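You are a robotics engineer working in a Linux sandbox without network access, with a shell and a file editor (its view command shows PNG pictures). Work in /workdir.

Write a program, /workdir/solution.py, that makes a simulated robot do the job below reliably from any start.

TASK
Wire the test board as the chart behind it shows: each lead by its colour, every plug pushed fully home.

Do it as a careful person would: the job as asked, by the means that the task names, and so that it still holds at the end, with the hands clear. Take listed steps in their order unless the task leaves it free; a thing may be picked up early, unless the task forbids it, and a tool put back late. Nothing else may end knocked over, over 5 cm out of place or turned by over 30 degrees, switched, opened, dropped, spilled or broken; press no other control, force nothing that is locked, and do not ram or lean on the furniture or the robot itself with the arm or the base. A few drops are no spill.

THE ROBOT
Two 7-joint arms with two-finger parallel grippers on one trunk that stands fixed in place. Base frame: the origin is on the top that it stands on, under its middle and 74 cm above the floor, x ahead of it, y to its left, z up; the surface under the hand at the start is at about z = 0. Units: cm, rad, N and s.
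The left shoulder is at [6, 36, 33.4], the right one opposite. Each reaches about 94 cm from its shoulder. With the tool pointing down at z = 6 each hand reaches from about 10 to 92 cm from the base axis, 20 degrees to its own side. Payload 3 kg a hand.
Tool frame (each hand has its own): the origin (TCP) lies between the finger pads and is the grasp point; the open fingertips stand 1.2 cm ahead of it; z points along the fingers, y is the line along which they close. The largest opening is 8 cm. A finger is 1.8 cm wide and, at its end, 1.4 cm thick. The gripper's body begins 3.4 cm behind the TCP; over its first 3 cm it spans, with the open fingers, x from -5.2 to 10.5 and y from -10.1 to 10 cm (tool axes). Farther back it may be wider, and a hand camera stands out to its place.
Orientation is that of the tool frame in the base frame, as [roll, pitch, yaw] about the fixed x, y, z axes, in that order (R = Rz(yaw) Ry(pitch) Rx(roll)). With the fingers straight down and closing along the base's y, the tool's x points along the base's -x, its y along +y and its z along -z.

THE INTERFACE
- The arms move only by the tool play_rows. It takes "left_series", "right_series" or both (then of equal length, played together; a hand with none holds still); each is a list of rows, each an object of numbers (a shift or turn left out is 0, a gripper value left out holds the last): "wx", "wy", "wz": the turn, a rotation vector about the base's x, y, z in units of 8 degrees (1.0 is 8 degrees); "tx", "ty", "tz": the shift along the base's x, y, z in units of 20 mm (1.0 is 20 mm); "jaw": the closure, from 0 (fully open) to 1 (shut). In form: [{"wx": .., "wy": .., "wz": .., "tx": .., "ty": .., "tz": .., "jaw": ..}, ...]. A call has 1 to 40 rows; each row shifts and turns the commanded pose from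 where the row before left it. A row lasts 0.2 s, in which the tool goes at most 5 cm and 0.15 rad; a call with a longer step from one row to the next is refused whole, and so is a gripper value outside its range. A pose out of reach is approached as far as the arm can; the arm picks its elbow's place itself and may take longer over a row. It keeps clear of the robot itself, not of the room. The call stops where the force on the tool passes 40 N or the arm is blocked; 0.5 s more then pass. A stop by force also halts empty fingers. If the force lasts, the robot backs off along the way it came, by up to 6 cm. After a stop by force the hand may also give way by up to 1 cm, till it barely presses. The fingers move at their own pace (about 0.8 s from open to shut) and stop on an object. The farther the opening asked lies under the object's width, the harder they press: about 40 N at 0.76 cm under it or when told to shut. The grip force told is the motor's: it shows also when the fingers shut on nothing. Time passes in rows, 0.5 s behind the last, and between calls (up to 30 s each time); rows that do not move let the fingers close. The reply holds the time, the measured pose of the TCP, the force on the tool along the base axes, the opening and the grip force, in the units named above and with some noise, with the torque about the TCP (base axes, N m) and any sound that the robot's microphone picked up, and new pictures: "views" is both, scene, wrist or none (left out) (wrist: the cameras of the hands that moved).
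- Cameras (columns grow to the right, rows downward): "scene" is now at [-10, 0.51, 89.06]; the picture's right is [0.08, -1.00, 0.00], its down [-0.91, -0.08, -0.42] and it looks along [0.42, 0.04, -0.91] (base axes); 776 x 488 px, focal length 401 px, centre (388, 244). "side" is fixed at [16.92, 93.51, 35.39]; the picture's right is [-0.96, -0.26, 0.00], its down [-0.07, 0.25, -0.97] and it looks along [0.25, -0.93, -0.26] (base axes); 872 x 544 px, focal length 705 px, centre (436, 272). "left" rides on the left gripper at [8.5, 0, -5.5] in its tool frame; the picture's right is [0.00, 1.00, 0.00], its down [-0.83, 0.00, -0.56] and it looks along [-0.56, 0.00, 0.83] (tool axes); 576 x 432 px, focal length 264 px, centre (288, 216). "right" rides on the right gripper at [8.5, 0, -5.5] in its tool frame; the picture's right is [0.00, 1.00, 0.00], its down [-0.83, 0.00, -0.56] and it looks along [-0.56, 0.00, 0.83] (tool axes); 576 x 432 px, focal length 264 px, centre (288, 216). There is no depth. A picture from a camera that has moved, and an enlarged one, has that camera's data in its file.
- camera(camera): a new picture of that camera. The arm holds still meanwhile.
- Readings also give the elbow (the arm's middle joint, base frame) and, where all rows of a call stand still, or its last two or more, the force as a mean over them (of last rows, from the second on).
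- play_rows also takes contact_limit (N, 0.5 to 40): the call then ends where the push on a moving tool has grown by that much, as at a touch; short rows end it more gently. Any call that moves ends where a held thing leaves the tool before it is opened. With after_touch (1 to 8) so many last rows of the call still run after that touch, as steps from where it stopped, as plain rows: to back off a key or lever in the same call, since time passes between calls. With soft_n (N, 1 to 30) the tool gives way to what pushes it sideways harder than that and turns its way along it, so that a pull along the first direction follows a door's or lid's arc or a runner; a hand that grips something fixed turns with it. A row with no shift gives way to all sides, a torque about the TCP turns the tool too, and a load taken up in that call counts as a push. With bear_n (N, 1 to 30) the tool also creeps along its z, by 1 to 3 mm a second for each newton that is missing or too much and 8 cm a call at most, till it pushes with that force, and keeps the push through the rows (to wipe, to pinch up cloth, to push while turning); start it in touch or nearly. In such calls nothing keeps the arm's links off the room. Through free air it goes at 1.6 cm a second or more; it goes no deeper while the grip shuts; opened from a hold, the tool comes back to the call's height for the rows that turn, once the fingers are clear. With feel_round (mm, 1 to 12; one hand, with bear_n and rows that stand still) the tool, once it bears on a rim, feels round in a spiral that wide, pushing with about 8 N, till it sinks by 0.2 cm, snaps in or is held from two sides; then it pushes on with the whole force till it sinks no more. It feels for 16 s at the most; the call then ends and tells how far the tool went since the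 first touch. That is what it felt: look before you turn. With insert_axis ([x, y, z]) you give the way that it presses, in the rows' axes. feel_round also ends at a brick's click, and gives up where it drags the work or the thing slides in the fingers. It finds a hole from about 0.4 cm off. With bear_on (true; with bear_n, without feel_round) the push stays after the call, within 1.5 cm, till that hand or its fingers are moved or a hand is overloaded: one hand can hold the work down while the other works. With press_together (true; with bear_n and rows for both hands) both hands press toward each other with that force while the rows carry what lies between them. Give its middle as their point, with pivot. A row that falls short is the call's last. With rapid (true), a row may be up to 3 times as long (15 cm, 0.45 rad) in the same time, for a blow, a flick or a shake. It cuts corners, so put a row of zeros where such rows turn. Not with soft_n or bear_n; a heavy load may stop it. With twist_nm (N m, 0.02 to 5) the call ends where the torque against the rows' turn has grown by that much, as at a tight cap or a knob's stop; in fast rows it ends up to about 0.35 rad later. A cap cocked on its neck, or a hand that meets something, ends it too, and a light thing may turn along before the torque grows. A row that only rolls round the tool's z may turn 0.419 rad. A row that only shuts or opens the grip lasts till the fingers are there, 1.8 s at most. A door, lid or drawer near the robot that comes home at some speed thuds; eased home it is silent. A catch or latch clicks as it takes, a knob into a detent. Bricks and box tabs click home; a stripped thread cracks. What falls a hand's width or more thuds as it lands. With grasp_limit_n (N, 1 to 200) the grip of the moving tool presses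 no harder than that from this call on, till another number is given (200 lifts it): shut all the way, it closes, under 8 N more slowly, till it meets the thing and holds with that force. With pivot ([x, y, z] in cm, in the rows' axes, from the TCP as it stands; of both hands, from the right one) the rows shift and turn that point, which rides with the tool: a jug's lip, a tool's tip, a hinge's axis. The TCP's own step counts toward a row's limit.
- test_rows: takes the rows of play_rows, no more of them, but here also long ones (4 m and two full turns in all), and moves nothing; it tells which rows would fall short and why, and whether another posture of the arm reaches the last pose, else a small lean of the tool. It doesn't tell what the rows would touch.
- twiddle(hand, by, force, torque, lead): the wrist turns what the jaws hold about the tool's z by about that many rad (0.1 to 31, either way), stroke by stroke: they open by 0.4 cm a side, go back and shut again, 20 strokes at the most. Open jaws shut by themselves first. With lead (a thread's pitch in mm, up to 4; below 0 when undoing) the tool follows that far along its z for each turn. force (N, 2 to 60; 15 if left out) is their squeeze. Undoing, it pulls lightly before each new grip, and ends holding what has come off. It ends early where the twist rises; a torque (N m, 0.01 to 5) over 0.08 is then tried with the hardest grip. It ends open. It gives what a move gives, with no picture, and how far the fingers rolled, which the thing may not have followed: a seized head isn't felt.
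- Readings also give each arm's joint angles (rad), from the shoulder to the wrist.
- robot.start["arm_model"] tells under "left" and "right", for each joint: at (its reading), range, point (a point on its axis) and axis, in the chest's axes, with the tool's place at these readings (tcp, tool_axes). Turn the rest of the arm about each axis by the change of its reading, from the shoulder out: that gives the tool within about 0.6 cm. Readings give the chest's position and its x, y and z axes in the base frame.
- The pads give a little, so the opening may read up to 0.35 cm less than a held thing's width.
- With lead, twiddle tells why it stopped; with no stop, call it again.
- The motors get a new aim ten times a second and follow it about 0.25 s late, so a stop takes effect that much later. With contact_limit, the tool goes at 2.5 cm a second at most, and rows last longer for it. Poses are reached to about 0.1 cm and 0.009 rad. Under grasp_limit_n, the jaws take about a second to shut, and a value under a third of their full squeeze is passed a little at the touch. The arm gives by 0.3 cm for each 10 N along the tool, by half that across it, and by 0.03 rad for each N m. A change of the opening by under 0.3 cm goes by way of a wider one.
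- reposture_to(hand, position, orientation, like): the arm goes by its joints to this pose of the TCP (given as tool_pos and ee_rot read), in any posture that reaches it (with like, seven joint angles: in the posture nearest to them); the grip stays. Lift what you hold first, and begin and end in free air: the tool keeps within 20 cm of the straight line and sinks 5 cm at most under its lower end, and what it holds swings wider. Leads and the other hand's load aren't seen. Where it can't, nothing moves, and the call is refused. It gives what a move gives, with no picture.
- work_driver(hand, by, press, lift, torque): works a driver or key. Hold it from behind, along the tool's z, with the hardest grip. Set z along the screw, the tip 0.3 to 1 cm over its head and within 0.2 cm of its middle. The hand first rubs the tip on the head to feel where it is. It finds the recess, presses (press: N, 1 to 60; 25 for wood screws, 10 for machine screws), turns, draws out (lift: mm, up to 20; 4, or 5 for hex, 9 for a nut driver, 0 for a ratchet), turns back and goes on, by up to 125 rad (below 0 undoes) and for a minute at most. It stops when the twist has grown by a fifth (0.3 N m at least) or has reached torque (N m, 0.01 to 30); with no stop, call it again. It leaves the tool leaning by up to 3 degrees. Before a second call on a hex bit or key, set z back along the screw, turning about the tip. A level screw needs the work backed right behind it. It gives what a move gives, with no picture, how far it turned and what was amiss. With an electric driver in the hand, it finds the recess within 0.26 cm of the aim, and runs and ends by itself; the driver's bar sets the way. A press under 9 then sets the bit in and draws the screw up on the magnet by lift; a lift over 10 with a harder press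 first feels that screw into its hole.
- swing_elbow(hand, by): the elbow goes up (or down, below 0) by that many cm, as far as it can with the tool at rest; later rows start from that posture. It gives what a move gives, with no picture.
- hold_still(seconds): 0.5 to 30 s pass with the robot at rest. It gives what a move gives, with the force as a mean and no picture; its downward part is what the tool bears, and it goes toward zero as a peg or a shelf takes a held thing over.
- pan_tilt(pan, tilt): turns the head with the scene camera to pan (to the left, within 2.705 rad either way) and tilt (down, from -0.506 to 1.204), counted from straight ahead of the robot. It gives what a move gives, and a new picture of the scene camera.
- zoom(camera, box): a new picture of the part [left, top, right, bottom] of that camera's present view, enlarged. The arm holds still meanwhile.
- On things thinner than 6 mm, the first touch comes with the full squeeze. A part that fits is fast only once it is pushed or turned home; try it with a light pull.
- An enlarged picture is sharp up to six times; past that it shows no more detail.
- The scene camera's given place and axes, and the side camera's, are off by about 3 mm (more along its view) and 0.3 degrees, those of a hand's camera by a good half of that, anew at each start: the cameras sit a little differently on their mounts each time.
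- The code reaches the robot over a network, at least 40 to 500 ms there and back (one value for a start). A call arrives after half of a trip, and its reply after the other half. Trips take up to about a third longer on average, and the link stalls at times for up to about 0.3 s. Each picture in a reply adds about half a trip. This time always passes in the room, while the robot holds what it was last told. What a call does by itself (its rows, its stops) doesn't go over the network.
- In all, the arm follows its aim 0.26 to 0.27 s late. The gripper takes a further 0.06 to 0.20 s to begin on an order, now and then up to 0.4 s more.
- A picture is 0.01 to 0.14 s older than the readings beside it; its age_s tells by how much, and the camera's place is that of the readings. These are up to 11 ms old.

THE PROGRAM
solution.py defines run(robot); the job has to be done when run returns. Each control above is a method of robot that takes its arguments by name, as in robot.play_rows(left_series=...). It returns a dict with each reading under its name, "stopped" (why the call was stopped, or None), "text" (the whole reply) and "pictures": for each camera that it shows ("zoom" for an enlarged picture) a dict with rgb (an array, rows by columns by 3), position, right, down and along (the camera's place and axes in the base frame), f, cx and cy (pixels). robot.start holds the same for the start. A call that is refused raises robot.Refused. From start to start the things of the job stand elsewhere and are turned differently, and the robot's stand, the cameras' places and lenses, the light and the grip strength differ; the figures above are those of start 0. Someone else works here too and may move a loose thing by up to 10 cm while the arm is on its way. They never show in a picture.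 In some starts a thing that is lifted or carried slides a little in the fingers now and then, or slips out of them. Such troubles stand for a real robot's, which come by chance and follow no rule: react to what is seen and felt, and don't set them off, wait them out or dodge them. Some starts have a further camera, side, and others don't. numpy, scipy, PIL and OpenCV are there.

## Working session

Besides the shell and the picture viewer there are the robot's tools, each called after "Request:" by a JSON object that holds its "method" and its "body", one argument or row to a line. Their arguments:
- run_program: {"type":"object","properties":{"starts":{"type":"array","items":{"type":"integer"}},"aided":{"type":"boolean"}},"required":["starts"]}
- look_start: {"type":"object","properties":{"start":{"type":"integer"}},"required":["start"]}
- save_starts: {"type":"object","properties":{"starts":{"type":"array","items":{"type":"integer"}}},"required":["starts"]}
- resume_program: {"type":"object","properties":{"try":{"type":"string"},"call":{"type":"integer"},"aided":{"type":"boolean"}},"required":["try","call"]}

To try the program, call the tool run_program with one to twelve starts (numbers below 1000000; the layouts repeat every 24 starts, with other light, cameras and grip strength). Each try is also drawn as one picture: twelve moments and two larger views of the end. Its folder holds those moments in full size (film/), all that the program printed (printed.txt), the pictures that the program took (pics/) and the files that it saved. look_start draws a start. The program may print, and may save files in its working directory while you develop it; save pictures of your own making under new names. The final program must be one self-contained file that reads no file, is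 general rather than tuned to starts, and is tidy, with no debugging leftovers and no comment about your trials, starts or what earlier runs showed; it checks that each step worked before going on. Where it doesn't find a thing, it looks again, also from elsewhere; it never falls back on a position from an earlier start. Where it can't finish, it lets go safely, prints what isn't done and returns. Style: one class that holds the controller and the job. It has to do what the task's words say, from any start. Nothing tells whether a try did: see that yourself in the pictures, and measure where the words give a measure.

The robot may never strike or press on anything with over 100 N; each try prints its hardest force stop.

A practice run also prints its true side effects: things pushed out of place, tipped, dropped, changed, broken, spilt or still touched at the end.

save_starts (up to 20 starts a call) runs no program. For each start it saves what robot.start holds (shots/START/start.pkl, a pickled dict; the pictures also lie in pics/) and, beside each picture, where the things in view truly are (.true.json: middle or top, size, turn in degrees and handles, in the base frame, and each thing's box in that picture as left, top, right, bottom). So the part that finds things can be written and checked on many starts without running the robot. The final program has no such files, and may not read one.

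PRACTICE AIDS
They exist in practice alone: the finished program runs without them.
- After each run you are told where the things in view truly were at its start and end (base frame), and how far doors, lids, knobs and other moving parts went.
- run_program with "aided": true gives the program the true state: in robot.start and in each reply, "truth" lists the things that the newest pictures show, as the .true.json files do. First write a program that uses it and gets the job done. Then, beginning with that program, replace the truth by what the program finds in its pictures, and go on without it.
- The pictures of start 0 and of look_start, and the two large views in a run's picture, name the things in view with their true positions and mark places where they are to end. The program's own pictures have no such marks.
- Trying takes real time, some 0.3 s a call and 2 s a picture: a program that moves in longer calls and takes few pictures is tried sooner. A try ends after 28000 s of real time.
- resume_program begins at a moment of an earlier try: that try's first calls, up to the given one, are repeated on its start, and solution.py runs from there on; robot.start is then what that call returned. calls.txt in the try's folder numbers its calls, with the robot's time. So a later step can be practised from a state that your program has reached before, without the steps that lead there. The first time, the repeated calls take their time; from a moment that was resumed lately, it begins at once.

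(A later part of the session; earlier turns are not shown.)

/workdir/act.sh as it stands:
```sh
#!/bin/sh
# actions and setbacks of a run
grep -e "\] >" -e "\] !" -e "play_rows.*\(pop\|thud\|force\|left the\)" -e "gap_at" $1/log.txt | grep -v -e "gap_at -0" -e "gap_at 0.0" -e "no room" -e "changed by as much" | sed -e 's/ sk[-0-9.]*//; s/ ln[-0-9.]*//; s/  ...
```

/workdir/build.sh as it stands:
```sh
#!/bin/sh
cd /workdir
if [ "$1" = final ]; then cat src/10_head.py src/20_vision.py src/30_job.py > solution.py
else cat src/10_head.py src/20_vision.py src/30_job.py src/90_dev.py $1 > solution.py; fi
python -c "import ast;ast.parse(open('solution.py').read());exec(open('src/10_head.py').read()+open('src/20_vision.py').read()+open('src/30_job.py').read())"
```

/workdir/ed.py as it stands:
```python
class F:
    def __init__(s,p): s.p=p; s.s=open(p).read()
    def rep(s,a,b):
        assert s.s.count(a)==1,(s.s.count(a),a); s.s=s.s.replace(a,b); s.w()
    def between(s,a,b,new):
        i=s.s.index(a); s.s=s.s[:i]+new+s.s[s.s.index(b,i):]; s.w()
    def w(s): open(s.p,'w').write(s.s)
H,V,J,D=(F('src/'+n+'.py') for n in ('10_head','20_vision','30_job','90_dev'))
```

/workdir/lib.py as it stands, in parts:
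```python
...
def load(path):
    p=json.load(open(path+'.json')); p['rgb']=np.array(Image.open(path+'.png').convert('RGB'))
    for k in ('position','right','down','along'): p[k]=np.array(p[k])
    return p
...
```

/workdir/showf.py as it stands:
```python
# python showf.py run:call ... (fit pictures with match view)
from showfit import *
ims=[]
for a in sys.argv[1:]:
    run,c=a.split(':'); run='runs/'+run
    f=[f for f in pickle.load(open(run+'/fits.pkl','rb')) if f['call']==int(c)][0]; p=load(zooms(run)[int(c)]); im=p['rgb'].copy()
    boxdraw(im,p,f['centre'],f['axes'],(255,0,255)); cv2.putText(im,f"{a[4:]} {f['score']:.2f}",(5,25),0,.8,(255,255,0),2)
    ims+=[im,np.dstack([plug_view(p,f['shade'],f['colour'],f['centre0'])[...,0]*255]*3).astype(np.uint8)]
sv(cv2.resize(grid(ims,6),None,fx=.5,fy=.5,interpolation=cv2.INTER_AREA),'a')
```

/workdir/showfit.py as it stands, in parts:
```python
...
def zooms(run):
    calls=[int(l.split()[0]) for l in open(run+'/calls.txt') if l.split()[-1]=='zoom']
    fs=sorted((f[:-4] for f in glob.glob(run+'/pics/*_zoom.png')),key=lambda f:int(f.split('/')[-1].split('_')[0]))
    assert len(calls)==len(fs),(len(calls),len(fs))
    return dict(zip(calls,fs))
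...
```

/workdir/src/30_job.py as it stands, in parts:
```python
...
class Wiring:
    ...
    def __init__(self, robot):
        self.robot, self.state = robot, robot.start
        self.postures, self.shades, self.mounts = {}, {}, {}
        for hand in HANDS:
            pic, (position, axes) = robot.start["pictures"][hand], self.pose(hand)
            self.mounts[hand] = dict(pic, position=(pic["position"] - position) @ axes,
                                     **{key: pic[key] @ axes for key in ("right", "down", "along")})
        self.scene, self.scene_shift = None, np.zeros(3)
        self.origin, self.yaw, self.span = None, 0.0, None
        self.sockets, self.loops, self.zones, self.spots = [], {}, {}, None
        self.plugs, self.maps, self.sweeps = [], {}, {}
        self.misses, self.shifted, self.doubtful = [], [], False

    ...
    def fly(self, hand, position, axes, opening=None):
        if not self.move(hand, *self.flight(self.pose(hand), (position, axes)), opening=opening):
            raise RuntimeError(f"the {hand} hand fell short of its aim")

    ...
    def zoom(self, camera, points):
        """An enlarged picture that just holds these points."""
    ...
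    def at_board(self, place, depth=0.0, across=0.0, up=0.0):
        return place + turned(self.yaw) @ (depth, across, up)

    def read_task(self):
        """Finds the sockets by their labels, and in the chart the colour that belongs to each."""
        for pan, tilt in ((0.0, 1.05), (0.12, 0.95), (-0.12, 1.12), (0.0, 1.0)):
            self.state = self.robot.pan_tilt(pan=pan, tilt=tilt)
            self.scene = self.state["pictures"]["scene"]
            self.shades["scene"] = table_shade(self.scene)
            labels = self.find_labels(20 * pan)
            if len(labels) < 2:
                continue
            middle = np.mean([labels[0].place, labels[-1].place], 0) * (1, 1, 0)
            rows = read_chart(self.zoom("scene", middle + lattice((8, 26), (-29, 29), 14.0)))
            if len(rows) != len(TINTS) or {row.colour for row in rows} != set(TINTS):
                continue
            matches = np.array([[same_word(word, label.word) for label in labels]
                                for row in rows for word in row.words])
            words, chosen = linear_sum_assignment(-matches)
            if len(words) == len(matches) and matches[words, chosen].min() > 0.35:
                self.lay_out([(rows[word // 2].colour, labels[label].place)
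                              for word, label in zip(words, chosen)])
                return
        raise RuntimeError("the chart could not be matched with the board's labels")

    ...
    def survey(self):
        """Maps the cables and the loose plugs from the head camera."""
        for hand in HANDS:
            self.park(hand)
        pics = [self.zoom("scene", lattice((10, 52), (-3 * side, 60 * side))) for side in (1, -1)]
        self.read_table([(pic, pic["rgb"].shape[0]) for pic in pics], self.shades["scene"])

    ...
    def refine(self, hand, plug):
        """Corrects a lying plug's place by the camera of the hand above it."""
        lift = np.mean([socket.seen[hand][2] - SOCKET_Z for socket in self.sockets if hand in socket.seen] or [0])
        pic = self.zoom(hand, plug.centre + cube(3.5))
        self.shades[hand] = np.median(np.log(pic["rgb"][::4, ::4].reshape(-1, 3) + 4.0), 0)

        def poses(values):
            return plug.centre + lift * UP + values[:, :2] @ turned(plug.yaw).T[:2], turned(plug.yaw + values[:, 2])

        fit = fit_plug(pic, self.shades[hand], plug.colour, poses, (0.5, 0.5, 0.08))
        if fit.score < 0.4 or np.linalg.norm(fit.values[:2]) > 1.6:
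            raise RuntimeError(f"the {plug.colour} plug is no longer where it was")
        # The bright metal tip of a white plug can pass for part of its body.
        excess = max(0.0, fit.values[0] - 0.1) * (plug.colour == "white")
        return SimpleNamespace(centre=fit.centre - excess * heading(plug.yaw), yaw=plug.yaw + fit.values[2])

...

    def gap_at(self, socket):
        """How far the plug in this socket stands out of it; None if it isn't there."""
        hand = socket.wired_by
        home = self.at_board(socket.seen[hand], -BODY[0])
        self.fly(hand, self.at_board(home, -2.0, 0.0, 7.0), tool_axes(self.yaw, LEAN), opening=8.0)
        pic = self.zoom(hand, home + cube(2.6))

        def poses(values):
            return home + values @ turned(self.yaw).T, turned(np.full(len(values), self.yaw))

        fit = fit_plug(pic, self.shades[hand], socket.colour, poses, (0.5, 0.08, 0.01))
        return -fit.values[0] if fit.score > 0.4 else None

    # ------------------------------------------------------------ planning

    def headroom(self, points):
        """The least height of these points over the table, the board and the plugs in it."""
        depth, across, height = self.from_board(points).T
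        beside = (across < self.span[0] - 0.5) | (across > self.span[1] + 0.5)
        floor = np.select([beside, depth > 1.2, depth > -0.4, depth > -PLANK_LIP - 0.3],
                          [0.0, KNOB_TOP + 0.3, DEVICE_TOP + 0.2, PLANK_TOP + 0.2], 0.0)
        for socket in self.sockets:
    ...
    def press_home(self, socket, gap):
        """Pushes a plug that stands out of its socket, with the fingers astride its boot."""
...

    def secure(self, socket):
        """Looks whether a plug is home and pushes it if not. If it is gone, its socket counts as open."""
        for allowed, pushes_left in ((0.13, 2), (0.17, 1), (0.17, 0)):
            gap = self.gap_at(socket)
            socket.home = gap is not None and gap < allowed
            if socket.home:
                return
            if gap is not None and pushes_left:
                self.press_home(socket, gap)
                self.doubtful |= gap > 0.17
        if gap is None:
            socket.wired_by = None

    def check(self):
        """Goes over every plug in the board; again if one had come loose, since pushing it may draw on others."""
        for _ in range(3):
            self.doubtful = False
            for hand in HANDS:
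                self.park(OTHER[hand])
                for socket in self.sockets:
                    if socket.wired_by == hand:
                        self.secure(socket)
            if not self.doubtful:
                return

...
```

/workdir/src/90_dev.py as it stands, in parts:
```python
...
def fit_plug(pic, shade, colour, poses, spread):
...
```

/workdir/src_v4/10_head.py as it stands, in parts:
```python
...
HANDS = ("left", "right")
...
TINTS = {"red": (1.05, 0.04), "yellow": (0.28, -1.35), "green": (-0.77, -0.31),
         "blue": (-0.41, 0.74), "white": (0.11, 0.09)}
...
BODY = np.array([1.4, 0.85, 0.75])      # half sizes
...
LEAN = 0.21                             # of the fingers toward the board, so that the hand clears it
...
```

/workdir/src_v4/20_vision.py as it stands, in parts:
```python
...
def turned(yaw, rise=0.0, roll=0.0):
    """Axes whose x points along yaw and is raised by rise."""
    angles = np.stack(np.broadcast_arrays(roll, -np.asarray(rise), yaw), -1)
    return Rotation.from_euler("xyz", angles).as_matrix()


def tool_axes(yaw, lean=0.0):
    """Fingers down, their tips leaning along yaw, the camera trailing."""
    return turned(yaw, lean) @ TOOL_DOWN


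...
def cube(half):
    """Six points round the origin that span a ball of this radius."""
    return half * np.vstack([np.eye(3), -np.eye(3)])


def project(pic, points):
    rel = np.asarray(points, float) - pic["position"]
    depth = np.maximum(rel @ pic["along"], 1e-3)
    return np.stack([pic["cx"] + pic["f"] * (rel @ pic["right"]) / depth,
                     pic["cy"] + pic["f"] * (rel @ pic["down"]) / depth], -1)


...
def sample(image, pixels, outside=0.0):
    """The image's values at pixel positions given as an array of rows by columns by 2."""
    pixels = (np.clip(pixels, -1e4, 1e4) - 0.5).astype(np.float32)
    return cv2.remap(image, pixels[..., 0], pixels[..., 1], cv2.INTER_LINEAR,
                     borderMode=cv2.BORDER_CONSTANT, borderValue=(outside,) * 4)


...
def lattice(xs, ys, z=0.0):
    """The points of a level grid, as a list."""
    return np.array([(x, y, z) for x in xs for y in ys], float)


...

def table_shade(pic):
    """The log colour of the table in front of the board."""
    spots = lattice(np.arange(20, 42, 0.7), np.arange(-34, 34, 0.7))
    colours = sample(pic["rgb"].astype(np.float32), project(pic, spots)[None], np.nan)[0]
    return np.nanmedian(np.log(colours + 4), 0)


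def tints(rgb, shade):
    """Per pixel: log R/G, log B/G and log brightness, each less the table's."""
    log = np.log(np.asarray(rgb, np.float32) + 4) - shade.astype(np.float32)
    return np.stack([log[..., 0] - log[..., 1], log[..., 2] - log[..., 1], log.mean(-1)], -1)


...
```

```bash
cd /workdir && cat showfit.py | head -30; python showf.py 020_start52:502 020_start52:512 020_start52:508; grep -n -e " fit " runs/020_start52/log.txt | head -8; python - <<'E'
import pickle,numpy as np
for f in pickle.load(open('/workdir/runs/020_start52/fits.pkl','rb')): print(f['call'],f['kind'][:3],f['colour'],round(f['score'],2),np.round(f['shade'],2), end=' | ')
E
```

```text
from lib import *
exec(open('src/10_head.py').read()+open('src/20_vision.py').read())
def boxdraw(im,p,c,a,col):
    h=BODY-BEVEL*0.3
    C=np.array([(x,y,z) for x in(-1,1) for y in(-1,1) for z in(-1,1)])
    uv=project(p,c+(C*h)@a.T)
    for i in range(8):
        for j in range(i):
            if np.abs(C[i]-C[j]).sum()==2: cv2.line(im,tuple((uv[i]*8).astype(int)),tuple((uv[j]*8).astype(int)),col,1,cv2.LINE_AA,3)
def zooms(run):
    calls=[int(l.split()[0]) for l in open(run+'/calls.txt') if l.split()[-1]=='zoom']
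    fs=sorted((f[:-4] for f in glob.glob(run+'/pics/*_zoom.png')),key=lambda f:int(f.split('/')[-1].split('_')[0]))
    assert len(calls)==len(fs),(len(calls),len(fs))
    return dict(zip(calls,fs))
def getfits(run,kind=None):
    F=pickle.load(open(run+'/fits.pkl','rb'))
    Z=zooms(run)
    F=[f for f in F if not kind or f['kind']==kind]
    for f in F:
        f['pic']=load(Z[f['call']]); f['run']=run
    return [f for f in F if not kind or f['kind']==kind]
if __name__=='__main__':
    ims=[]
    for f in getfits(sys.argv[1],sys.argv[2]):
        if len(sys.argv)>3 and str(f['call']) not in sys.argv[3:]: continue
        p=f['pic'];im=p['rgb'].copy()
        boxdraw(im,p,f['centre'],f['axes'],(255,0,255))
        cv2.putText(im,f"{f['call']} {f['score']:.2f}",(5,20),0,.7,(255,255,0),2)
        m=np.dstack([plug_view(p,f['shade'],f['colour'],f['centre0'])[...,0]*255]*3).astype(np.uint8)
        ims+=[im,m]
4:[20]    fit [-0.01  0.12 -0.01] 0.92 err [ 0.01  0.14 -0.05] tilt 90 rise -0.0
11:[37]    fit [-0.08  0.24  0.04] 0.92 err [-0.06  0.11 -0.05] tilt 90 rise -0.0
17:[53]    fit [0.09 0.17 0.02] 0.92 err [-0.05  0.13 -0.05] tilt 90 rise 0.0
26:[76]    fit [-0.15  0.15 -0.01] 0.87 err [-0.05  0.12 -0.04] tilt 90 rise -0.0
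29:[81]    fit [ 0.5   0.07 -0.46 -0.26] 0.79 err [ 0.25  0.12 -0.1 ] tilt 75 rise -15.0
38:[103]    fit [0.01 0.2  0.03] 0.91 err [-0.09  0.06 -0.04] tilt 90 rise 0.0
41:[108]    fit [ 0.5   0.11 -0.21  0.  ] 0.84 err [ 0.28  0.08 -0.16] tilt 87 rise 0.1
49:[124]    fit [ 0.21 -0.07 -0.01] 0.87 err [ 0.03  0.03 -0.04] tilt 90 rise 0.0
20 ref yellow 0.92 [4.5  4.6  4.34] | 37 ref yellow 0.92 [4.64 4.74 4.54] | 53 ref yellow 0.92 [4.69 4.81 4.62] | 76 ref white 0.87 [4.68 4.81 4.66] | 81 fin white 0.79 [4.68 4.81 4.66] | 103 ref white 0.91 [4.66 4.8  4.64] | 108 fin white 0.84 [4.66 4.8  4.64] | 124 ref blue 0.87 [4.68 4.7  4.52] | 146 ref green 0.83 [4.76 4.8  4.56] | 151 fin green 0.87 [4.76 4.8  4.56] | 170 ref green 0.83 [4.79 4.83 4.6 ] | 175 fin green 0.86 [4.79 4.83 4.6 ] | 191 ref green 0.83 [4.76 4.9  4.74] | 207 ref green 0.84 [4.67 4.72 4.48] | 212 fin green 0.88 [4.67 4.72 4.48] | 227 ref blue 0.89 [4.72 4.84 4.73] | 249 ref blue 0.9 [4.65 4.66 4.47] | 254 fin blue 0.78 [4.65 4.66 4.47] | 288 ref yellow 0.91 [4.76 4.88 4.68] | 293 fin yellow 0.92 [4.76 4.88 4.68] | 316 ref yellow 0.91 [4.84 4.97 4.8 ] | 321 fin yellow 0.83 [4.84 4.97 4.8 ] | 341 ref yellow 0.92 [4.82 4.95 4.76] | 346 fin yellow 0.93 [4.82 4.95 4.76] | 368 ref red 0.89 [4.8  4.87 4.72] | 373 fin red 0.9 [4.8  4.87 4.72] | 394 ref red 0.88 [4.66 4.73 4.56] | 399 fin red 0.82 [4.66 4.73 4.56] | 431 ref blue 0.9 [4.45 4.6  4.64] | 448 ref blue 0.88 [4.71 4.73 4.55] | 453 fin blue 0.89 [4.71 4.73 4.55] | 474 ref blue 0.88 [4.63 4.64 4.43] | 479 fin blue 0.89 [4.63 4.64 4.43] | 489 gap blue 0.91 [4.63 4.64 4.43] | 497 gap blue 0.91 [4.63 4.64 4.43] | 500 gap yellow 0.87 [4.45 4.6  4.64] | 502 gap white 0.15 [4.45 4.6  4.64] | 504 gap white 0.15 [4.45 4.6  4.64] | 506 gap white 0.15 [4.45 4.6  4.64]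 | 508 gap red 0.92 [4.45 4.6  4.64] | 510 gap yellow 0.81 [4.45 4.6  4.64] | 512 gap white 0.32 [4.45 4.6  4.64] | 514 gap white 0.31 [4.45 4.6  4.64] | 516 gap white 0.31 [4.45 4.6  4.64] | 518 gap red 0.9 [4.45 4.6  4.64] | 521 gap green 0.89 [4.63 4.64 4.43] | 523 gap blue 0.92 [4.63 4.64 4.43] | 525 gap green 0.91 [4.63 4.64 4.43] | 527 gap blue 0.88 [4.63 4.64 4.43] | 711 gap yellow 0.87 [4.45 4.6  4.64] | 713 gap red 0.9 [4.45 4.6  4.64] | 715 gap yellow 0.82 [4.45 4.6  4.64] | 717 gap red 0.89 [4.45 4.6  4.64] | 720 gap green 0.89 [4.63 4.64 4.43] | 722 gap blue 0.91 [4.63 4.64 4.43] | 724 gap green 0.92 [4.63 4.64 4.43] | 726 gap blue 0.88 [4.63 4.64 4.43] | 
```

View /workdir/v/a.png

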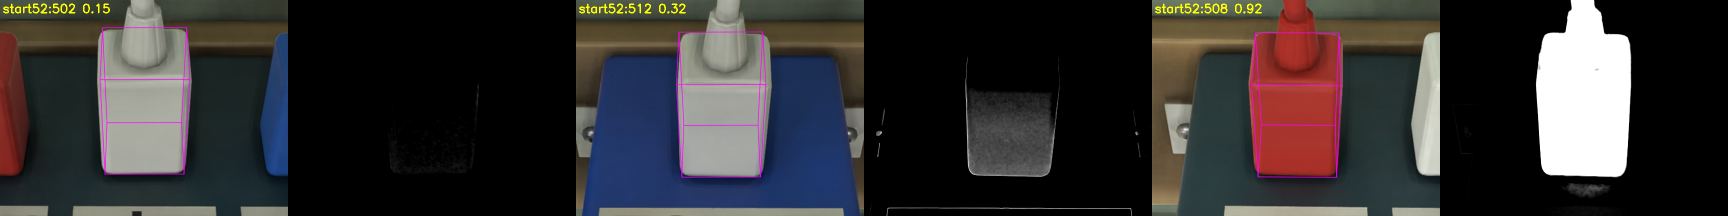

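```bash
cd /workdir && python showf.py 020_start52:431 020_start52:394 020_start52:20; python - <<'E'
import pickle,numpy as np,glob,re
np.set_printoptions(precision=2,suppress=True)
for run in sorted(glob.glob('/workdir/runs/0[12][089]_start*')):
    try: F=pickle.load(open(run+'/fits.pkl','rb'))
    except: continue
    S=np.array([f['shade'] for f in F if f['kind']=='refine']); T=np.c_[S[:,0]-S[:,1],S[:,2]-S[:,1]]
    print(run[-11:],len(S),np.median(T,0),T.min(0),T.max(0))
E
```

```text
018_start26 20 [-0.12 -0.18] [-0.18 -0.23] [-0.06 -0.12]
018_start27 5 [-0.08 -0.21] [-0.1  -0.24] [-0.07 -0.16]
018_start29 15 [-0.1  -0.15] [-0.14 -0.21] [ 0.04 -0.09]
018_start30 16 [-0.07 -0.19] [-0.1  -0.25] [-0.02 -0.11]
018_start32 5 [-0.12 -0.15] [-0.14 -0.17] [-0.1  -0.02]
018_start33 15 [-0.11 -0.16] [-0.15 -0.26] [-0.05 -0.11]
018_start34 14 [-0.02 -0.22] [-0.04 -0.3 ] [ 0.04 -0.16]
018_start38 17 [-0.06 -0.2 ] [-0.09 -0.24] [ 0.02 -0.17]
018_start40 6 [-0.17 -0.14] [-0.22 -0.21] [-0.09 -0.06]
018_start42 5 [-0.05 -0.18] [-0.12 -0.25] [-0.04 -0.17]
018_start46 5 [-0.06 -0.16] [-0.06 -0.2 ] [-0.02 -0.12]
018_start47 5 [-0.08 -0.19] [-0.09 -0.2 ] [-0.06 -0.13]
019_start27 16 [-0.08 -0.23] [-0.1  -0.32] [ 0.02 -0.18]
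019_start32 16 [-0.08 -0.18] [-0.14 -0.28] [ 0.01 -0.02]
019_start33 17 [-0.11 -0.19] [-0.16 -0.24] [-0.06 -0.06]
019_start40 17 [-0.12 -0.14] [-0.22 -0.24] [-0.03 -0.06]
019_start42 13 [-0.1  -0.18] [-0.13 -0.24] [-0.04 -0.12]
019_start46 17 [-0.06 -0.19] [-0.1  -0.21] [-0.01 -0.05]
019_start47 18 [-0.08 -0.17] [-0.09 -0.24] [ 0.   -0.13]
019_start53 12 [ 0.02 -0.22] [-0.09 -0.27] [ 0.15 -0.11]
020_start48 21 [-0.02 -0.27] [-0.08 -0.38] [ 0.05 -0.19]
020_start49 19 [-0.13 -0.14] [-0.15 -0.18] [ 0.01 -0.09]
020_start52 20 [-0.1  -0.18] [-0.14 -0.25] [-0.01  0.05]
020_start55 11 [-0.05 -0.22] [-0.09 -0.3 ] [ 0.01 -0.16]
```

View /workdir/v/a.png

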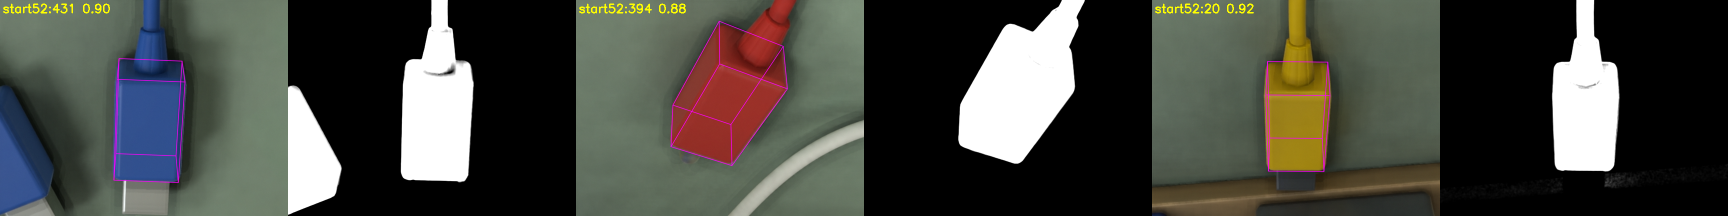

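```bash
cd /workdir && cat > t5.py <<'E'
from showfit import *
np.set_printoptions(precision=2,suppress=True)
def usual(rgb):
    log = np.log(rgb.reshape(-1, 3) + 4.0)
    return np.nanmedian(log - log[:, 1:2], 0) + np.nanmedian(log[:, 1])
out={}
for run in sorted(glob.glob('runs/019_*')+glob.glob('runs/020_*')+glob.glob('runs/018_*')):
    try: F=pickle.load(open(run+'/fits.pkl','rb')); Z=zooms(run)
    except Exception as e: continue
    hand={}
    J=[(int(l.split()[0]),l.split()[1]) for l in open(run+'/joints.txt')]
    S={'l':[], 'r':[]}
    for f in F:
        h=[x for c,x in J if c<=f['call']][-1]
        if f['kind']=='refine' or f['colour']=='white': p=load(Z[f['call']])
        if f['kind']=='refine':
            S[h].append(usual(p['rgb'][::4,::4]))
        if f['colour']=='white' and S[h]:
            rgb = cv2.GaussianBlur(p["rgb"].astype(np.float32), (0, 0), 1.0)
            r=[]
            for sh in (f['shade'],S[h][-1],np.median([s-s[1] for s in S[h]],0)):
                t=tints(rgb,sh); core=sample(t, project(p, f['centre'] + 0.5 * (np.indices((3, 3, 3)).reshape(3, -1).T - 1))[None])[0]
                r.append(np.median(core[:,:2],0))
            out.setdefault(f['kind'],[]).append(r)
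    for h in S:
        if S[h]:
            T=np.array([[s[0]-s[1],s[2]-s[1]] for s in S[h]]); print(run[-11:],h,len(T),np.median(T,0),np.ptp(T,axis=0),end=' ; ')
    print()
for k,v in out.items():
    v=np.array(v); print(k,len(v))
    for i in range(3): print('  ',v[:,i].mean(0),v[:,i].std(0),np.percentile(np.linalg.norm(v[:,i]-TINTS['white'],axis=1),[50,90,100]))
E
python t5.py | tail -26
```

```text
018_start34 l 7 [-0.02 -0.21] [0.02 0.06] ; 018_start34 r 7 [-0.02 -0.23] [0.01 0.02] ; 
018_start38 l 8 [-0.04 -0.19] [0.03 0.05] ; 018_start38 r 9 [-0.07 -0.2 ] [0.01 0.02] ; 
019_start27 l 9 [-0.09 -0.2 ] [0.02 0.03] ; 019_start27 r 7 [-0.08 -0.21] [0.04 0.04] ; 
019_start32 l 9 [-0.08 -0.18] [0.04 0.06] ; 019_start32 r 7 [-0.11 -0.15] [0.01 0.02] ; 
019_start33 l 6 [-0.11 -0.17] [0.02 0.03] ; 019_start33 r 11 [-0.11 -0.17] [0.04 0.05] ; 
019_start40 l 10 [-0.11 -0.15] [0.05 0.06] ; 019_start40 r 7 [-0.19 -0.13] [0.01 0.03] ; 
019_start42 l 6 [-0.1  -0.18] [0.03 0.03] ; 019_start42 r 7 [-0.11 -0.18] [0.02 0.04] ; 
019_start46 l 6 [-0.07 -0.15] [0.02 0.03] ; 019_start46 r 11 [-0.06 -0.17] [0.04 0.08] ; 
019_start47 l 10 [-0.07 -0.17] [0.03 0.03] ; 019_start47 r 8 [-0.08 -0.18] [0.01 0.02] ; 
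019_start53 l 8 [ 0.02 -0.23] [0.03 0.03] ; 019_start53 r 4 [-0.08 -0.18] [0.01 0.02] ; 
020_start48 l 11 [-0.01 -0.28] [0.04 0.05] ; 020_start48 r 10 [-0.06 -0.24] [0.04 0.06] ; 
020_start49 l 10 [-0.13 -0.12] [0.03 0.03] ; 020_start49 r 9 [-0.13 -0.13] [0.02 0.04] ; 
020_start52 l 13 [-0.13 -0.16] [0.03 0.02] ; 020_start52 r 7 [-0.02 -0.22] [0.01 0.02] ; 
020_start55 l 8 [-0.05 -0.23] [0.02 0.02] ; 020_start55 r 3 [-0.07 -0.19] [0.01 0.02] ; 
refine 59
   [0.11 0.09] [0.01 0.01] [0.01 0.02 0.05]
   [0.11 0.09] [0.01 0.01] [0.01 0.03 0.04]
   [0.11 0.09] [0.01 0.01] [0.01 0.02 0.04]
find_in_hand 38
   [0.11 0.06] [0.01 0.01] [0.03 0.05 0.05]
   [0.11 0.06] [0.01 0.01] [0.03 0.05 0.06]
   [0.11 0.07] [0.01 0.01] [0.02 0.04 0.05]
gap_at 58
   [0.1  0.08] [0.03 0.07] [0.04 0.14 0.21]
   [0.11 0.08] [0.01 0.02] [0.02 0.04 0.06]
   [0.11 0.09] [0.01 0.01] [0.01 0.03 0.03]
```

```bash
cd /workdir && python - <<'E'
from ed import *
V.between('def table_shade(pic):','def tints(','''def usual_shade(colours):
    """The log colour that most of these pixels have, counted from their green so that shadows don't matter."""
    log = np.log(colours.reshape(-1, 3) + 4.0)
    return np.nanmedian(log - log[:, 1:2], 0)


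def table_shade(pic):
    """The log colour of the table in front of the board."""
    spots = lattice(np.arange(20, 42, 0.7), np.arange(-34, 34, 0.7))
    return usual_shade(sample(pic["rgb"].astype(np.float32), project(pic, spots)[None], np.nan))


''')
V.rep('"""Per pixel: log R/G, log B/G and log brightness, each less the table\'s."""','"""Per pixel: log R/G and log B/G, each less the table\'s, and log brightness."""')
J.rep('self.postures, self.shades, self.mounts = {}, {}, {}','self.postures, self.shades, self.mounts = {}, {hand: [] for hand in HANDS}, {}')
J.rep('''            self.shades["scene"] = table_shade(self.scene)
''','')
J.rep('for pic in pics], self.shades["scene"])','for pic in pics], table_shade(self.scene))')
J.rep('''        self.shades[hand] = np.median(np.log(pic["rgb"][::4, ::4].reshape(-1, 3) + 4.0), 0)
''','''        self.shades[hand].append(usual_shade(pic["rgb"][::4, ::4]))
''')
J.s=J.s.replace('fit_plug(pic, self.shades[hand], ','fit_plug(pic, np.median(self.shades[hand], 0), '); J.w()
J.between('    def gap_at(self, socket):','    # ------------------------------------------------------------ planning','''    def gap_at(self, socket):
        """How far the plug in this socket stands out of it; None if it isn't seen there from any side."""
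        hand = socket.wired_by
        home = self.at_board(socket.seen[hand], -BODY[0])

        def poses(values):
            return home + values @ turned(self.yaw).T, turned(np.full(len(values), self.yaw))

        for aside in (0.0, 3.0, -3.0):
            self.fly(hand, self.at_board(home, -2.0, aside, 7.0), tool_axes(self.yaw, LEAN), opening=8.0)
            pic = self.zoom(hand, home + cube(2.6))
            fit = fit_plug(pic, np.median(self.shades[hand], 0), socket.colour, poses, (0.5, 0.08, 0.01))
            if fit.score > 0.4:
                return -fit.values[0]
        return None

''')
J.between('    def secure(self, socket):','    def check(self):','''    def secure(self, socket):
        """Looks whether a plug is home and pushes it if not. If it is gone, its socket counts as open."""
        for allowed, pushes_left in ((0.13, 2), (0.17, 1), (0.17, 0)):
            gap = self.gap_at(socket)
            socket.home = gap is not None and gap < allowed
            if gap is None:
                socket.wired_by = None
            if gap is None or socket.home or not pushes_left:
                return
            self.press_home(socket, gap)
            self.doubtful |= gap > 0.17

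''')
E
grep -n -B6 -A3 "fell short" runs/020_start55/log.txt | cut -c1-200; grep -n -B4 -A3 "slipped" runs/020_start48/log.txt | cut -c1-200; for r in 48 49 55; do ./act.sh runs/020_start$r; done
```

```text
97-[233] set_opening 5.51
98-[236]     reposture_to left [40.0, 62.0, 42.02] [-0.4, 0.1, -0.5] 5.51   
99-[238] plugs r(41,-39,2) r(41,-49,2)
100-[239]     right hand would fall short: row 6, 7, 9 (row 6: joint 4 at its end (1 is at the shoulder); short by 0.7 cm and 0.0 rad; another posture of the arm reaches the last pose)
101-[240] > wire rL(41,-39) r 1.5 sk0.15 ln0.31 bk0.35 sl1.5 cl0.30 g1.5 lo
102-[245] measure [ 45.12 -11.41   4.06]
103:[246] ! the right hand fell short of its aim
104-[248]     reposture_to right [39.99, -62.0, 41.98] [0.4, 0.3, 0.6] 3.56   
105-[250] plugs r(41,-39,2) r(41,-49,2)
106-[251] > wire rL(41,-39) l 5.6 sk-0.30 ln0.31 bk0.85 sl1.5 cl0.30 g2.8
74-[180]    fit [-0.2  -0.03 -0.  ] 0.84 err [ 0.23 -0.1   0.01] tilt 90 rise -0.0
75-[183] set_opening 1.63
76-[183] ODD pitch 7 back 0.09
77-[184]     play_rows right [34.51, -6.43, 13.15] [-0.1, -0.3, 0.5] 0.0 the held thing left the tool; the commanded pose is now the  thud 
78:[184] ! the white plug slipped out of the fingers
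79-[187] plugs r(26,-17,-24) r(22,-27,-26) y(23,11,1) y(21,4,1) b(34,40,8) b(33,31,4) w(38,-8,-13)
80-[188] > wire wR(38,-8) l -6.5 sk0.00 ln0.21 bk0.35 sl1.5 cl0.30 g0.0
81-[188] measure [ 45.02 -18.11   4.04]
[17]bR(38,30) r 2.7>(32,31) [33]WgL(36,20) r 1.5 [59]WgR(42,13) l -7.6 [86]yL(27,-2) r 5.4>(23,11) [103]yR(26,-10) l 3.9>(20,4) [120]WwL(31,4) l 0.1 [147]WwR(35,-6) l -8.0 [161] !white plug has turned in the fingers [171]WwR(35,-7) r -5.2 [184] play_rows right [34.51, -6.43, 13.15] [-0.1, -0.3, 0.5 [184] !white plugipped out of the fingers [188]WwR(38,-8) l -6.5 [210]WyL(23,11) r 0.1 [237]WyR(23,1) r -8.0 [252] !yellow plug has turned in the fingers [269]yR(23,1) l -4.2>(26,-2) [286]WyR(27,-2) l -7.4 [300] !yellow plug has turned in the fingers [311]WyR(27,-2) r -4.3 [332]rR(22,-27) l 1.8>(26,-25) [348]WrR(27,-25) l 0.0 [374]WrL(28,-16) l -8.0 [401]bL(34,40) l 4.0>(38,44) [417]WbR(33,31) r 0.9 [443]WbL(34,33) r -8.0 [457] !blue plug has turned in the fingers [467]WbL(34,33) r -3.8 [483]check () 
[17]yR(34,-13) l 2.7>(26,-17) [33]yL(33,-3) l 1.7>(26,-9) [50]WrL(41,-24) l 0.2 [77]WrR(37,-22) l -7.3 [103]gR(28,7) r 6.0>(22,1) [119]gL(27,17) r 3.9>(25,22) [135]WwR(36,10) l 1.7 [149] !white plug has turned in the fingers [159]wL(33,14) r 8.2>(38,18) [176]WwR(38,11) r 3.3 [203]WwL(36,12) l -7.3 [230]WbR(40,31) r 1.1 [254] gap_at 0.30 [254]press_home ({colour=blue across=3.16 home=False} 0.30) [265]check () [280]WbL(37,36) r -7.2 [310]WgR(22,1) r 0.5 [337]WgL(26,24) r -7.3 [351] !green plug has turned in the fingers [361]WgL(26,24) r -3.1 [382]yL(26,-9) l 2.2>(26,3) [398]WyR(26,-17) l 0.0 [412] !yellow plug has turned in the fingers [423]WyR(26,-17) l 4.2 [443]WyL(28,5) l -8.0 [465]check () 
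[17]WgL(40,10) r 0.0 [44]WgR(40,0) l -7.3 [70]WbR(39,26) r 0.0 [97]WbL(37,22) r -6.2 lo [123]yR(31,-21) l 7.9>(27,-26) [139]WwL(40,-14) l 2.5 [160]WwR(36,-29) l -5.2 [186]WyR(28,-25) l 0.0 [212]WyL(28,-10) l -8.0 [240]WrL(41,-39) r 1.5 g1.5 lo [246] !right hand fell short of its aim [251]WrL(41,-39) l 5.6 g2.8 [277]WrR(36,-38) l -4.2 g1.7 [301]check () 
```

```bash
cd /workdir && ./build.sh
```

```text
(no output)
```

Request:
{"method": "run_program", "body": {
  "starts": [35,36,37,39,41,43,44,45],
  "aided": true
}}

```text
start 35: the program ran to its end; ended at 777 s after 335 calls; force stops 0; side effects: none; picture: runs/021_start35/film.png
truly, at the start (base frame, cm): green lead middle [29.5, 20.4, 0.3]; green plug middle [41.3, 21.5, 0.8], turned -111.0 degrees; green plug middle [37.7, 11.7, 0.8], turned -111.0 degrees; yellow lead middle [16.6, -7.8, 0.3]; yellow plug middle [26.2, -0.7, 0.8], turned -80.0 degrees; yellow plug middle [28.0, -11.0, 0.8], turned -80.0 degrees; blue lead middle [31.8, 40.4, 0.3]; blue plug middle [43.1, 43.9, 0.8], turned -99.0 degrees; blue plug middle [41.5, 33.6, 0.8], turned -99.0 degrees; white lead middle [28.2, -1.8, 0.3]; white plug middle [38.2, 1.3, 0.8], turned -86.0 degrees; white plug middle [38.9, -9.1, 0.8], turned -86.0 degrees; red lead middle [29.4, -21.9, 0.3]; red plug middle [40.1, -17.1, 0.8], turned -92.0 degrees; red plug middle [39.8, -27.5, 0.8], turned -92.0 degrees; wiring chart middle [63.5, 0.0, 13.3], turned -92.0 degrees
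truly, at the end (base frame, cm): green lead middle [33.6, 19.9, 1.9]; green plug middle [43.7, 28.0, 4.0], turned -90.0 degrees; green plug middle [43.7, 11.7, 4.0], turned -92.0 degrees; yellow lead middle [33.7, -0.6, 2.1]; yellow plug middle [43.7, 8.3, 4.0], turned -90.0 degrees; yellow plug middle [43.8, -9.5, 4.0], turned -90.0 degrees; blue lead middle [33.5, 12.1, 2.0]; blue plug middle [43.7, 19.5, 4.0], turned -90.0 degrees; blue plug middle [43.7, 4.9, 4.0], turned -87.0 degrees; white lead middle [34.3, -6.4, 2.1]; white plug middle [43.7, 1.8, 4.0], turned -92.0 degrees; white plug middle [43.7, -18.0, 4.1], turned -91.0 degrees; red lead middle [34.9, -14.0, 2.5]; red plug middle [43.6, -1.6, 4.0], turned -90.0 degrees; red plug middle [43.6, -26.5, 4.0], turned -90.0 degrees
calls 335 time 776.6 wired 10

start 36: the program ran to its end; ended at 778 s after 338 calls; force stops 0; side effects: none; picture: runs/021_start36/film.png
truly, at the start (base frame, cm): green lead middle [25.0, 9.2, 0.3]; green plug middle [36.5, 12.1, 0.8], turned -102.0 degrees; green plug middle [34.4, 1.9, 0.8], turned -102.0 degrees; yellow lead middle [23.4, -15.4, 0.4]; yellow plug middle [33.4, -8.8, 0.8], turned -82.0 degrees; yellow plug middle [34.7, -19.2, 0.8], turned -83.0 degrees; blue lead middle [35.4, 43.4, 0.3]; blue plug middle [47.1, 41.6, 0.8], turned -125.0 degrees; blue plug middle [41.2, 33.1, 0.8], turned -125.0 degrees; white lead middle [25.3, -6.6, 0.3]; white plug middle [36.3, -2.2, 0.8], turned -94.0 degrees; white plug middle [35.5, -12.6, 0.8], turned -94.0 degrees; red lead middle [23.6, -37.8, 0.3]; red plug middle [32.5, -30.2, 0.8], turned -76.0 degrees; red plug middle [35.1, -40.3, 0.8], turned -76.0 degrees; wiring chart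 middle [63.1, -3.5, 13.3], turned -88.0 degrees
truly, at the end (base frame, cm): green lead middle [33.6, 19.6, 1.8]; green plug middle [43.7, 28.0, 3.9], turned -90.0 degrees; green plug middle [43.7, 11.7, 4.1], turned -91.0 degrees; yellow lead middle [33.7, -0.6, 2.0]; yellow plug middle [43.7, 8.3, 4.0], turned -90.0 degrees; yellow plug middle [43.7, -9.5, 4.0], turned -90.0 degrees; blue lead middle [33.5, 12.4, 2.0]; blue plug middle [43.7, 19.5, 4.1], turned -90.0 degrees; blue plug middle [43.7, 5.0, 4.0], turned -90.0 degrees; white lead middle [34.1, -7.9, 1.9]; white plug middle [43.7, 1.8, 4.0], turned -92.0 degrees; white plug middle [43.7, -18.0, 4.1], turned -91.0 degrees; red lead middle [34.9, -13.9, 2.5]; red plug middle [43.6, -1.6, 4.0], turned -90.0 degrees; red plug middle [43.6, -26.5, 4.0], turned -90.0 degrees
calls 338 time 778.2 wired 10

start 37: the program ran to its end; ended at 1046 s after 403 calls; force stops 0; side effects: none; picture: runs/021_start37/film.png
truly, at the start (base frame, cm): green lead middle [19.6, 2.7, 0.4]; green plug middle [27.5, 11.6, 0.8], turned -67.0 degrees; green plug middle [31.5, 2.0, 0.8], turned -68.0 degrees; yellow lead middle [23.8, -21.5, 0.3]; yellow plug middle [30.6, -11.7, 0.8], turned -61.0 degrees; yellow plug middle [35.7, -20.8, 0.8], turned -61.0 degrees; blue lead middle [28.3, 22.1, 0.3]; blue plug middle [39.9, 24.7, 0.8], turned -103.0 degrees; blue plug middle [37.5, 14.5, 0.8], turned -103.0 degrees; white lead middle [29.5, -0.9, 0.3]; white plug middle [40.7, 3.2, 0.8], turned -96.0 degrees; white plug middle [39.6, -7.1, 0.8], turned -96.0 degrees; red lead middle [31.3, -23.1, 0.7]; red plug middle [42.3, -25.3, 0.8], turned -125.0 degrees; red plug middle [36.4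, -33.8, 0.8], turned -125.0 degrees; wiring chart middle [63.0, 2.5, 13.3], turned -92.0 degrees
truly, at the end (base frame, cm): green lead middle [33.6, 20.1, 2.1]; green plug middle [43.7, 28.0, 4.1], turned -90.0 degrees; green plug middle [43.7, 11.7, 4.0], turned -94.0 degrees; yellow lead middle [33.7, -0.7, 2.1]; yellow plug middle [43.7, 8.3, 4.0], turned -90.0 degrees; yellow plug middle [43.7, -9.5, 4.0], turned -90.0 degrees; blue lead middle [33.5, 12.0, 1.9]; blue plug middle [43.7, 19.5, 4.0], turned -90.0 degrees; blue plug middle [43.7, 4.9, 4.0], turned -86.0 degrees; white lead middle [34.1, -7.9, 1.9]; white plug middle [43.7, 1.8, 4.0], turned -92.0 degrees; white plug middle [43.7, -18.0, 4.0], turned -92.0 degrees; red lead middle [35.0, -13.8, 2.7]; red plug middle [43.5, -1.6, 4.1], turned -90.0 degrees; red plug middle [43.5, -26.5, 3.9], turned -90.0 degrees
calls 403 time 1046.2 wired 10

start 39: the program ran to its end; ended at 1888 s after 984 calls; force stops 0; side effects: none; picture: runs/021_start39/film.png
truly, at the start (base frame, cm): green lead middle [17.5, 13.0, 0.5]; green plug middle [27.8, 20.1, 0.8], turned -77.0 degrees; green plug middle [28.2, 9.6, 1.0], turned -78.0 degrees; yellow lead middle [15.8, 1.4, 0.5]; yellow plug middle [27.2, 1.0, 0.8], turned -119.0 degrees; yellow plug middle [23.1, -8.6, 0.8], turned -120.0 degrees; blue lead middle [25.9, 33.8, 0.3]; blue plug middle [37.8, 34.6, 0.8], turned -112.0 degrees; blue plug middle [33.9, 24.9, 0.8], turned -112.0 degrees; white lead middle [23.5, 4.2, 0.3]; white plug middle [35.2, 4.0, 0.8], turned -118.0 degrees; white plug middle [30.7, -5.3, 0.8], turned -117.0 degrees; red lead middle [29.4, -17.0, 0.3]; red plug middle [40.9, -15.0, 0.8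], turned -106.0 degrees; red plug middle [37.9, -25.0, 0.8], turned -106.0 degrees; wiring chart middle [63.5, 5.3, 13.3], turned -88.0 degrees
truly, at the end (base frame, cm): green lead middle [34.8, 17.0, 2.3]; green plug middle [43.7, 28.0, 4.0], turned -89.0 degrees; green plug middle [43.7, 11.6, 4.0], turned -90.0 degrees; yellow lead middle [28.4, 8.0, 3.3]; yellow plug middle [43.7, 8.3, 4.0], turned -91.0 degrees; yellow plug middle [24.8, 0.2, 0.9], turned -90.0 degrees; blue lead middle [34.8, 10.2, 2.0]; blue plug middle [43.7, 19.5, 4.0], turned -90.0 degrees; blue plug middle [43.7, 5.0, 4.0], turned -90.0 degrees; white lead middle [34.0, -8.2, 1.9]; white plug middle [43.7, 1.6, 4.0], turned -88.0 degrees; white plug middle [43.7, -18.0, 4.1], turned -90.0 degrees; red lead middle [35.1, -14.3, 1.8]; red plug middle [43.5, -1.7, 4.0], turned -88.0 degrees; red plug middle [43.6, -26.5, 4.0], turned -90.0 degrees
Trying again: the fingers closed to 2.1 cm on the yellow lead.
Trying again: the yellow plug has turned in the fingers.
Trying again: the yellow plug has turned in the fingers.
Trying again: the yellow plug lay on its side.
Trying again: the yellow plug lay on its side.
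Trying again: the yellow plug lay on its side.
Trying again: the yellow plug lay on its side.
Trying again: the fingers closed to 2.01 cm on the yellow lead.
Trying again: the fingers closed to 2.06 cm on the yellow lead.
Trying again: the fingers closed to 2.01 cm on the yellow lead.
Trying again: the yellow plug lay on its side.
Trying again: the fingers closed to 2.04 cm on the yellow lead.
Trying again: the fingers closed to 2.02 cm on the yellow lead.
Trying again: the yellow plug lay on its side.
Trying again: the yellow plug lay on its side.
Trying again: the yellow plug lay on its side.
Trying again: the left hand fell short of its aim.
Trying again: the yellow plug lay on its side.
Trying again: the yellow plug lay on its side.
Trying again: the yellow plug lay on its side.
Trying again: the yellow plug lay on its side.
Not done: a yellow plug is not home.
calls 984 time 1887.7 wired 9

start 41: the program ran to its end; ended at 779 s after 335 calls; force stops 0; side effects: none; picture: runs/021_start41/film.png
truly, at the start (base frame, cm): green lead middle [27.9, 9.4, 0.3]; green plug middle [39.2, 13.0, 0.8], turned -98.0 degrees; green plug middle [37.7, 2.7, 0.8], turned -98.0 degrees; yellow lead middle [26.8, -29.7, 0.3]; yellow plug middle [35.3, -21.3, 0.8], turned -72.0 degrees; yellow plug middle [38.6, -31.2, 0.8], turned -72.0 degrees; blue lead middle [14.9, 15.8, 0.3]; blue plug middle [26.1, 19.7, 0.8], turned -97.0 degrees; blue plug middle [24.8, 9.3, 0.8], turned -97.0 degrees; white lead middle [23.1, -9.5, 0.3]; white plug middle [33.5, -3.8, 0.8], turned -87.0 degrees; white plug middle [34.0, -14.2, 0.8], turned -87.0 degrees; red lead middle [36.0, -50.9, 0.3]; red plug middle [42.2, -41.0, 0.8], turned -59.0 degrees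; red plug middle [47.6, -49.9, 0.8], turned -59.0 degrees; wiring chart middle [62.5, -5.1, 13.3], turned -88.0 degrees
truly, at the end (base frame, cm): green lead middle [33.6, 10.0, 1.9]; green plug middle [43.7, 18.0, 4.0], turned -90.0 degrees; green plug middle [43.7, 1.7, 4.0], turned -92.0 degrees; yellow lead middle [33.8, -10.5, 2.0]; yellow plug middle [43.8, -1.7, 4.0], turned -90.0 degrees; yellow plug middle [43.8, -19.5, 4.0], turned -90.0 degrees; blue lead middle [33.5, 2.3, 2.0]; blue plug middle [43.7, 9.5, 4.0], turned -90.0 degrees; blue plug middle [43.7, -4.9, 4.0], turned -92.0 degrees; white lead middle [34.0, -18.1, 2.0]; white plug middle [43.7, -8.3, 4.0], turned -90.0 degrees; white plug middle [43.7, -27.9, 4.1], turned -91.0 degrees; red lead middle [34.9, -24.0, 2.3]; red plug middle [43.6, -11.6, 4.0], turned -90.0 degrees; red plug middle [43.6, -36.5, 3.9], turned -90.0 degrees
calls 335 time 779.0 wired 10

start 43: the program ran to its end; ended at 955 s after 348 calls; force stops 0; side effects: none; picture: runs/021_start43/film.png
truly, at the start (base frame, cm): green lead middle [17.9, 0.7, 0.3]; green plug middle [24.9, 10.2, 0.8], turned -62.0 degrees; green plug middle [29.7, 1.0, 0.8], turned -62.0 degrees; yellow lead middle [28.9, -8.3, 0.3]; yellow plug middle [37.6, -0.2, 0.8], turned -73.0 degrees; yellow plug middle [40.7, -10.1, 0.8], turned -73.0 degrees; blue lead middle [31.7, 39.0, 0.3]; blue plug middle [42.9, 43.1, 0.8], turned -96.0 degrees; blue plug middle [41.8, 32.7, 0.8], turned -96.0 degrees; white lead middle [30.7, -10.7, 0.4]; white plug middle [41.3, -5.4, 0.8], turned -90.0 degrees; white plug middle [41.2, -15.8, 0.8], turned -90.0 degrees; red lead middle [22.2, -21.4, 0.3]; red plug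 middle [32.3, -15.3, 0.8], turned -85.0 degrees; red plug middle [33.1, -25.7, 0.8], turned -85.0 degrees; wiring chart middle [62.0, -1.1, 13.3], turned -92.0 degrees
truly, at the end (base frame, cm): green lead middle [33.6, 20.0, 1.9]; green plug middle [43.7, 28.0, 4.0], turned -89.0 degrees; green plug middle [43.7, 11.7, 4.0], turned -93.0 degrees; yellow lead middle [33.8, -0.5, 1.9]; yellow plug middle [43.7, 8.3, 4.0], turned -90.0 degrees; yellow plug middle [43.7, -9.5, 4.0], turned -90.0 degrees; blue lead middle [33.4, 12.3, 2.0]; blue plug middle [43.7, 19.5, 4.0], turned -90.0 degrees; blue plug middle [43.7, 5.0, 4.0], turned -91.0 degrees; white lead middle [34.0, -8.1, 2.2]; white plug middle [43.7, 1.7, 4.1], turned -90.0 degrees; white plug middle [43.7, -18.0, 4.1], turned -90.0 degrees; red lead middle [34.9, -14.1, 2.3]; red plug middle [43.6, -1.6, 4.0], turned -89.0 degrees; red plug middle [43.6, -26.5, 4.0], turned -90.0 degrees
calls 348 time 954.7 wired 10

start 44: the program ran to its end; ended at 1489 s after 582 calls; force stops 0; side effects: none; picture: runs/021_start44/film.png
truly, at the start (base frame, cm): green lead middle [29.2, 24.2, 0.3]; green plug middle [39.1, 30.8, 0.8], turned -82.0 degrees; green plug middle [40.5, 20.5, 0.8], turned -82.0 degrees; yellow lead middle [18.8, 6.2, 0.4]; yellow plug middle [29.9, 10.8, 0.8], turned -90.0 degrees; yellow plug middle [29.1, 1.6, 0.8], turned -89.0 degrees; blue lead middle [24.2, 38.3, 0.3]; blue plug middle [31.7, 47.5, 0.8], turned -65.0 degrees; blue plug middle [36.1, 38.1, 0.8], turned -65.0 degrees; white lead middle [24.3, 8.0, 0.3]; white plug middle [32.8, 16.0, 0.8], turned -78.0 degrees; white plug middle [36.2, 6.0, 0.8], turned -74.0 degrees; red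 lead middle [30.0, -24.0, 0.3]; red plug middle [38.2, -15.6, 0.8], turned -71.0 degrees; red plug middle [41.6, -25.4, 0.8], turned -71.0 degrees; wiring chart middle [62.7, 15.7, 13.3], turned -94.0 degrees
truly, at the end (base frame, cm): green lead middle [33.6, 30.0, 1.9]; green plug middle [43.7, 38.0, 4.0], turned -90.0 degrees; green plug middle [43.7, 21.7, 4.0], turned -93.0 degrees; yellow lead middle [34.7, 6.9, 2.1]; yellow plug middle [43.6, 18.2, 4.0], turned -87.0 degrees; yellow plug middle [43.7, 0.5, 4.0], turned -90.0 degrees; blue lead middle [33.5, 22.3, 1.9]; blue plug middle [43.7, 29.5, 4.0], turned -89.0 degrees; blue plug middle [43.7, 15.0, 4.0], turned -90.0 degrees; white lead middle [34.8, 2.5, 2.2]; white plug middle [43.7, 11.7, 4.0], turned -91.0 degrees; white plug middle [43.7, -8.0, 4.0], turned -90.0 degrees; red lead middle [35.1, -4.1, 1.8]; red plug middle [43.6, 8.4, 4.0], turned -89.0 degrees; red plug middle [43.6, -16.5, 4.0], turned -90.0 degrees
Trying again: the white lead was held back on its way.
calls 582 time 1488.5 wired 10

start 45: the program ran to its end; ended at 722 s after 315 calls; force stops 0; side effects: none; picture: runs/021_start45/film.png
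truly, at the start (base frame, cm): green lead middle [24.5, 19.1, 0.3]; green plug middle [36.3, 20.3, 0.8], turned -110.0 degrees; green plug middle [32.7, 10.6, 0.8], turned -110.0 degrees; yellow lead middle [25.9, -7.1, 0.3]; yellow plug middle [35.5, -0.1, 0.8], turned -80.0 degrees; yellow plug middle [37.4, -10.3, 0.8], turned -80.0 degrees; blue lead middle [31.1, 42.1, 0.3]; blue plug middle [42.8, 44.2, 0.8], turned -106.0 degrees; blue plug middle [40.0, 34.2, 0.8], turned -106.0 degrees; white lead middle [21.4, -2.6, 0.4]; white plug middle [30.7, 4.7, 0.8], turned -77.0 degrees; white plug middle [32.9, -5.4, 0.8], turned -78.0 degrees; red lead middle [34.0, -36.7, 0.3]; red plug middle [40.9, -27.3, 0.8], turned -63.0 degrees; red plug middle [45.7, -36.5, 0.8], turned -63.0 degrees; wiring chart middle [63.3, 1.9, 13.3], turned -89.0 degrees
truly, at the end (base frame, cm): green lead middle [33.6, 19.9, 1.9]; green plug middle [43.7, 28.0, 4.0], turned -90.0 degrees; green plug middle [43.7, 11.7, 4.0], turned -92.0 degrees; yellow lead middle [33.8, -0.6, 2.0]; yellow plug middle [43.7, 8.3, 4.0], turned -90.0 degrees; yellow plug middle [43.7, -9.5, 4.0], turned -90.0 degrees; blue lead middle [33.4, 12.5, 2.0]; blue plug middle [43.7, 19.5, 4.0], turned -90.0 degrees; blue plug middle [43.7, 5.1, 4.0], turned -92.0 degrees; white lead middle [34.0, -8.0, 2.1]; white plug middle [43.7, 1.8, 4.0], turned -92.0 degrees; white plug middle [43.7, -18.0, 4.1], turned -90.0 degrees; red lead middle [34.9, -14.0, 2.5]; red plug middle [43.6, -1.6, 4.0], turned -90.0 degrees; red plug middle [43.6, -26.5, 4.0], turned -90.0 degrees
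calls 315 time 722.2 wired 10
```

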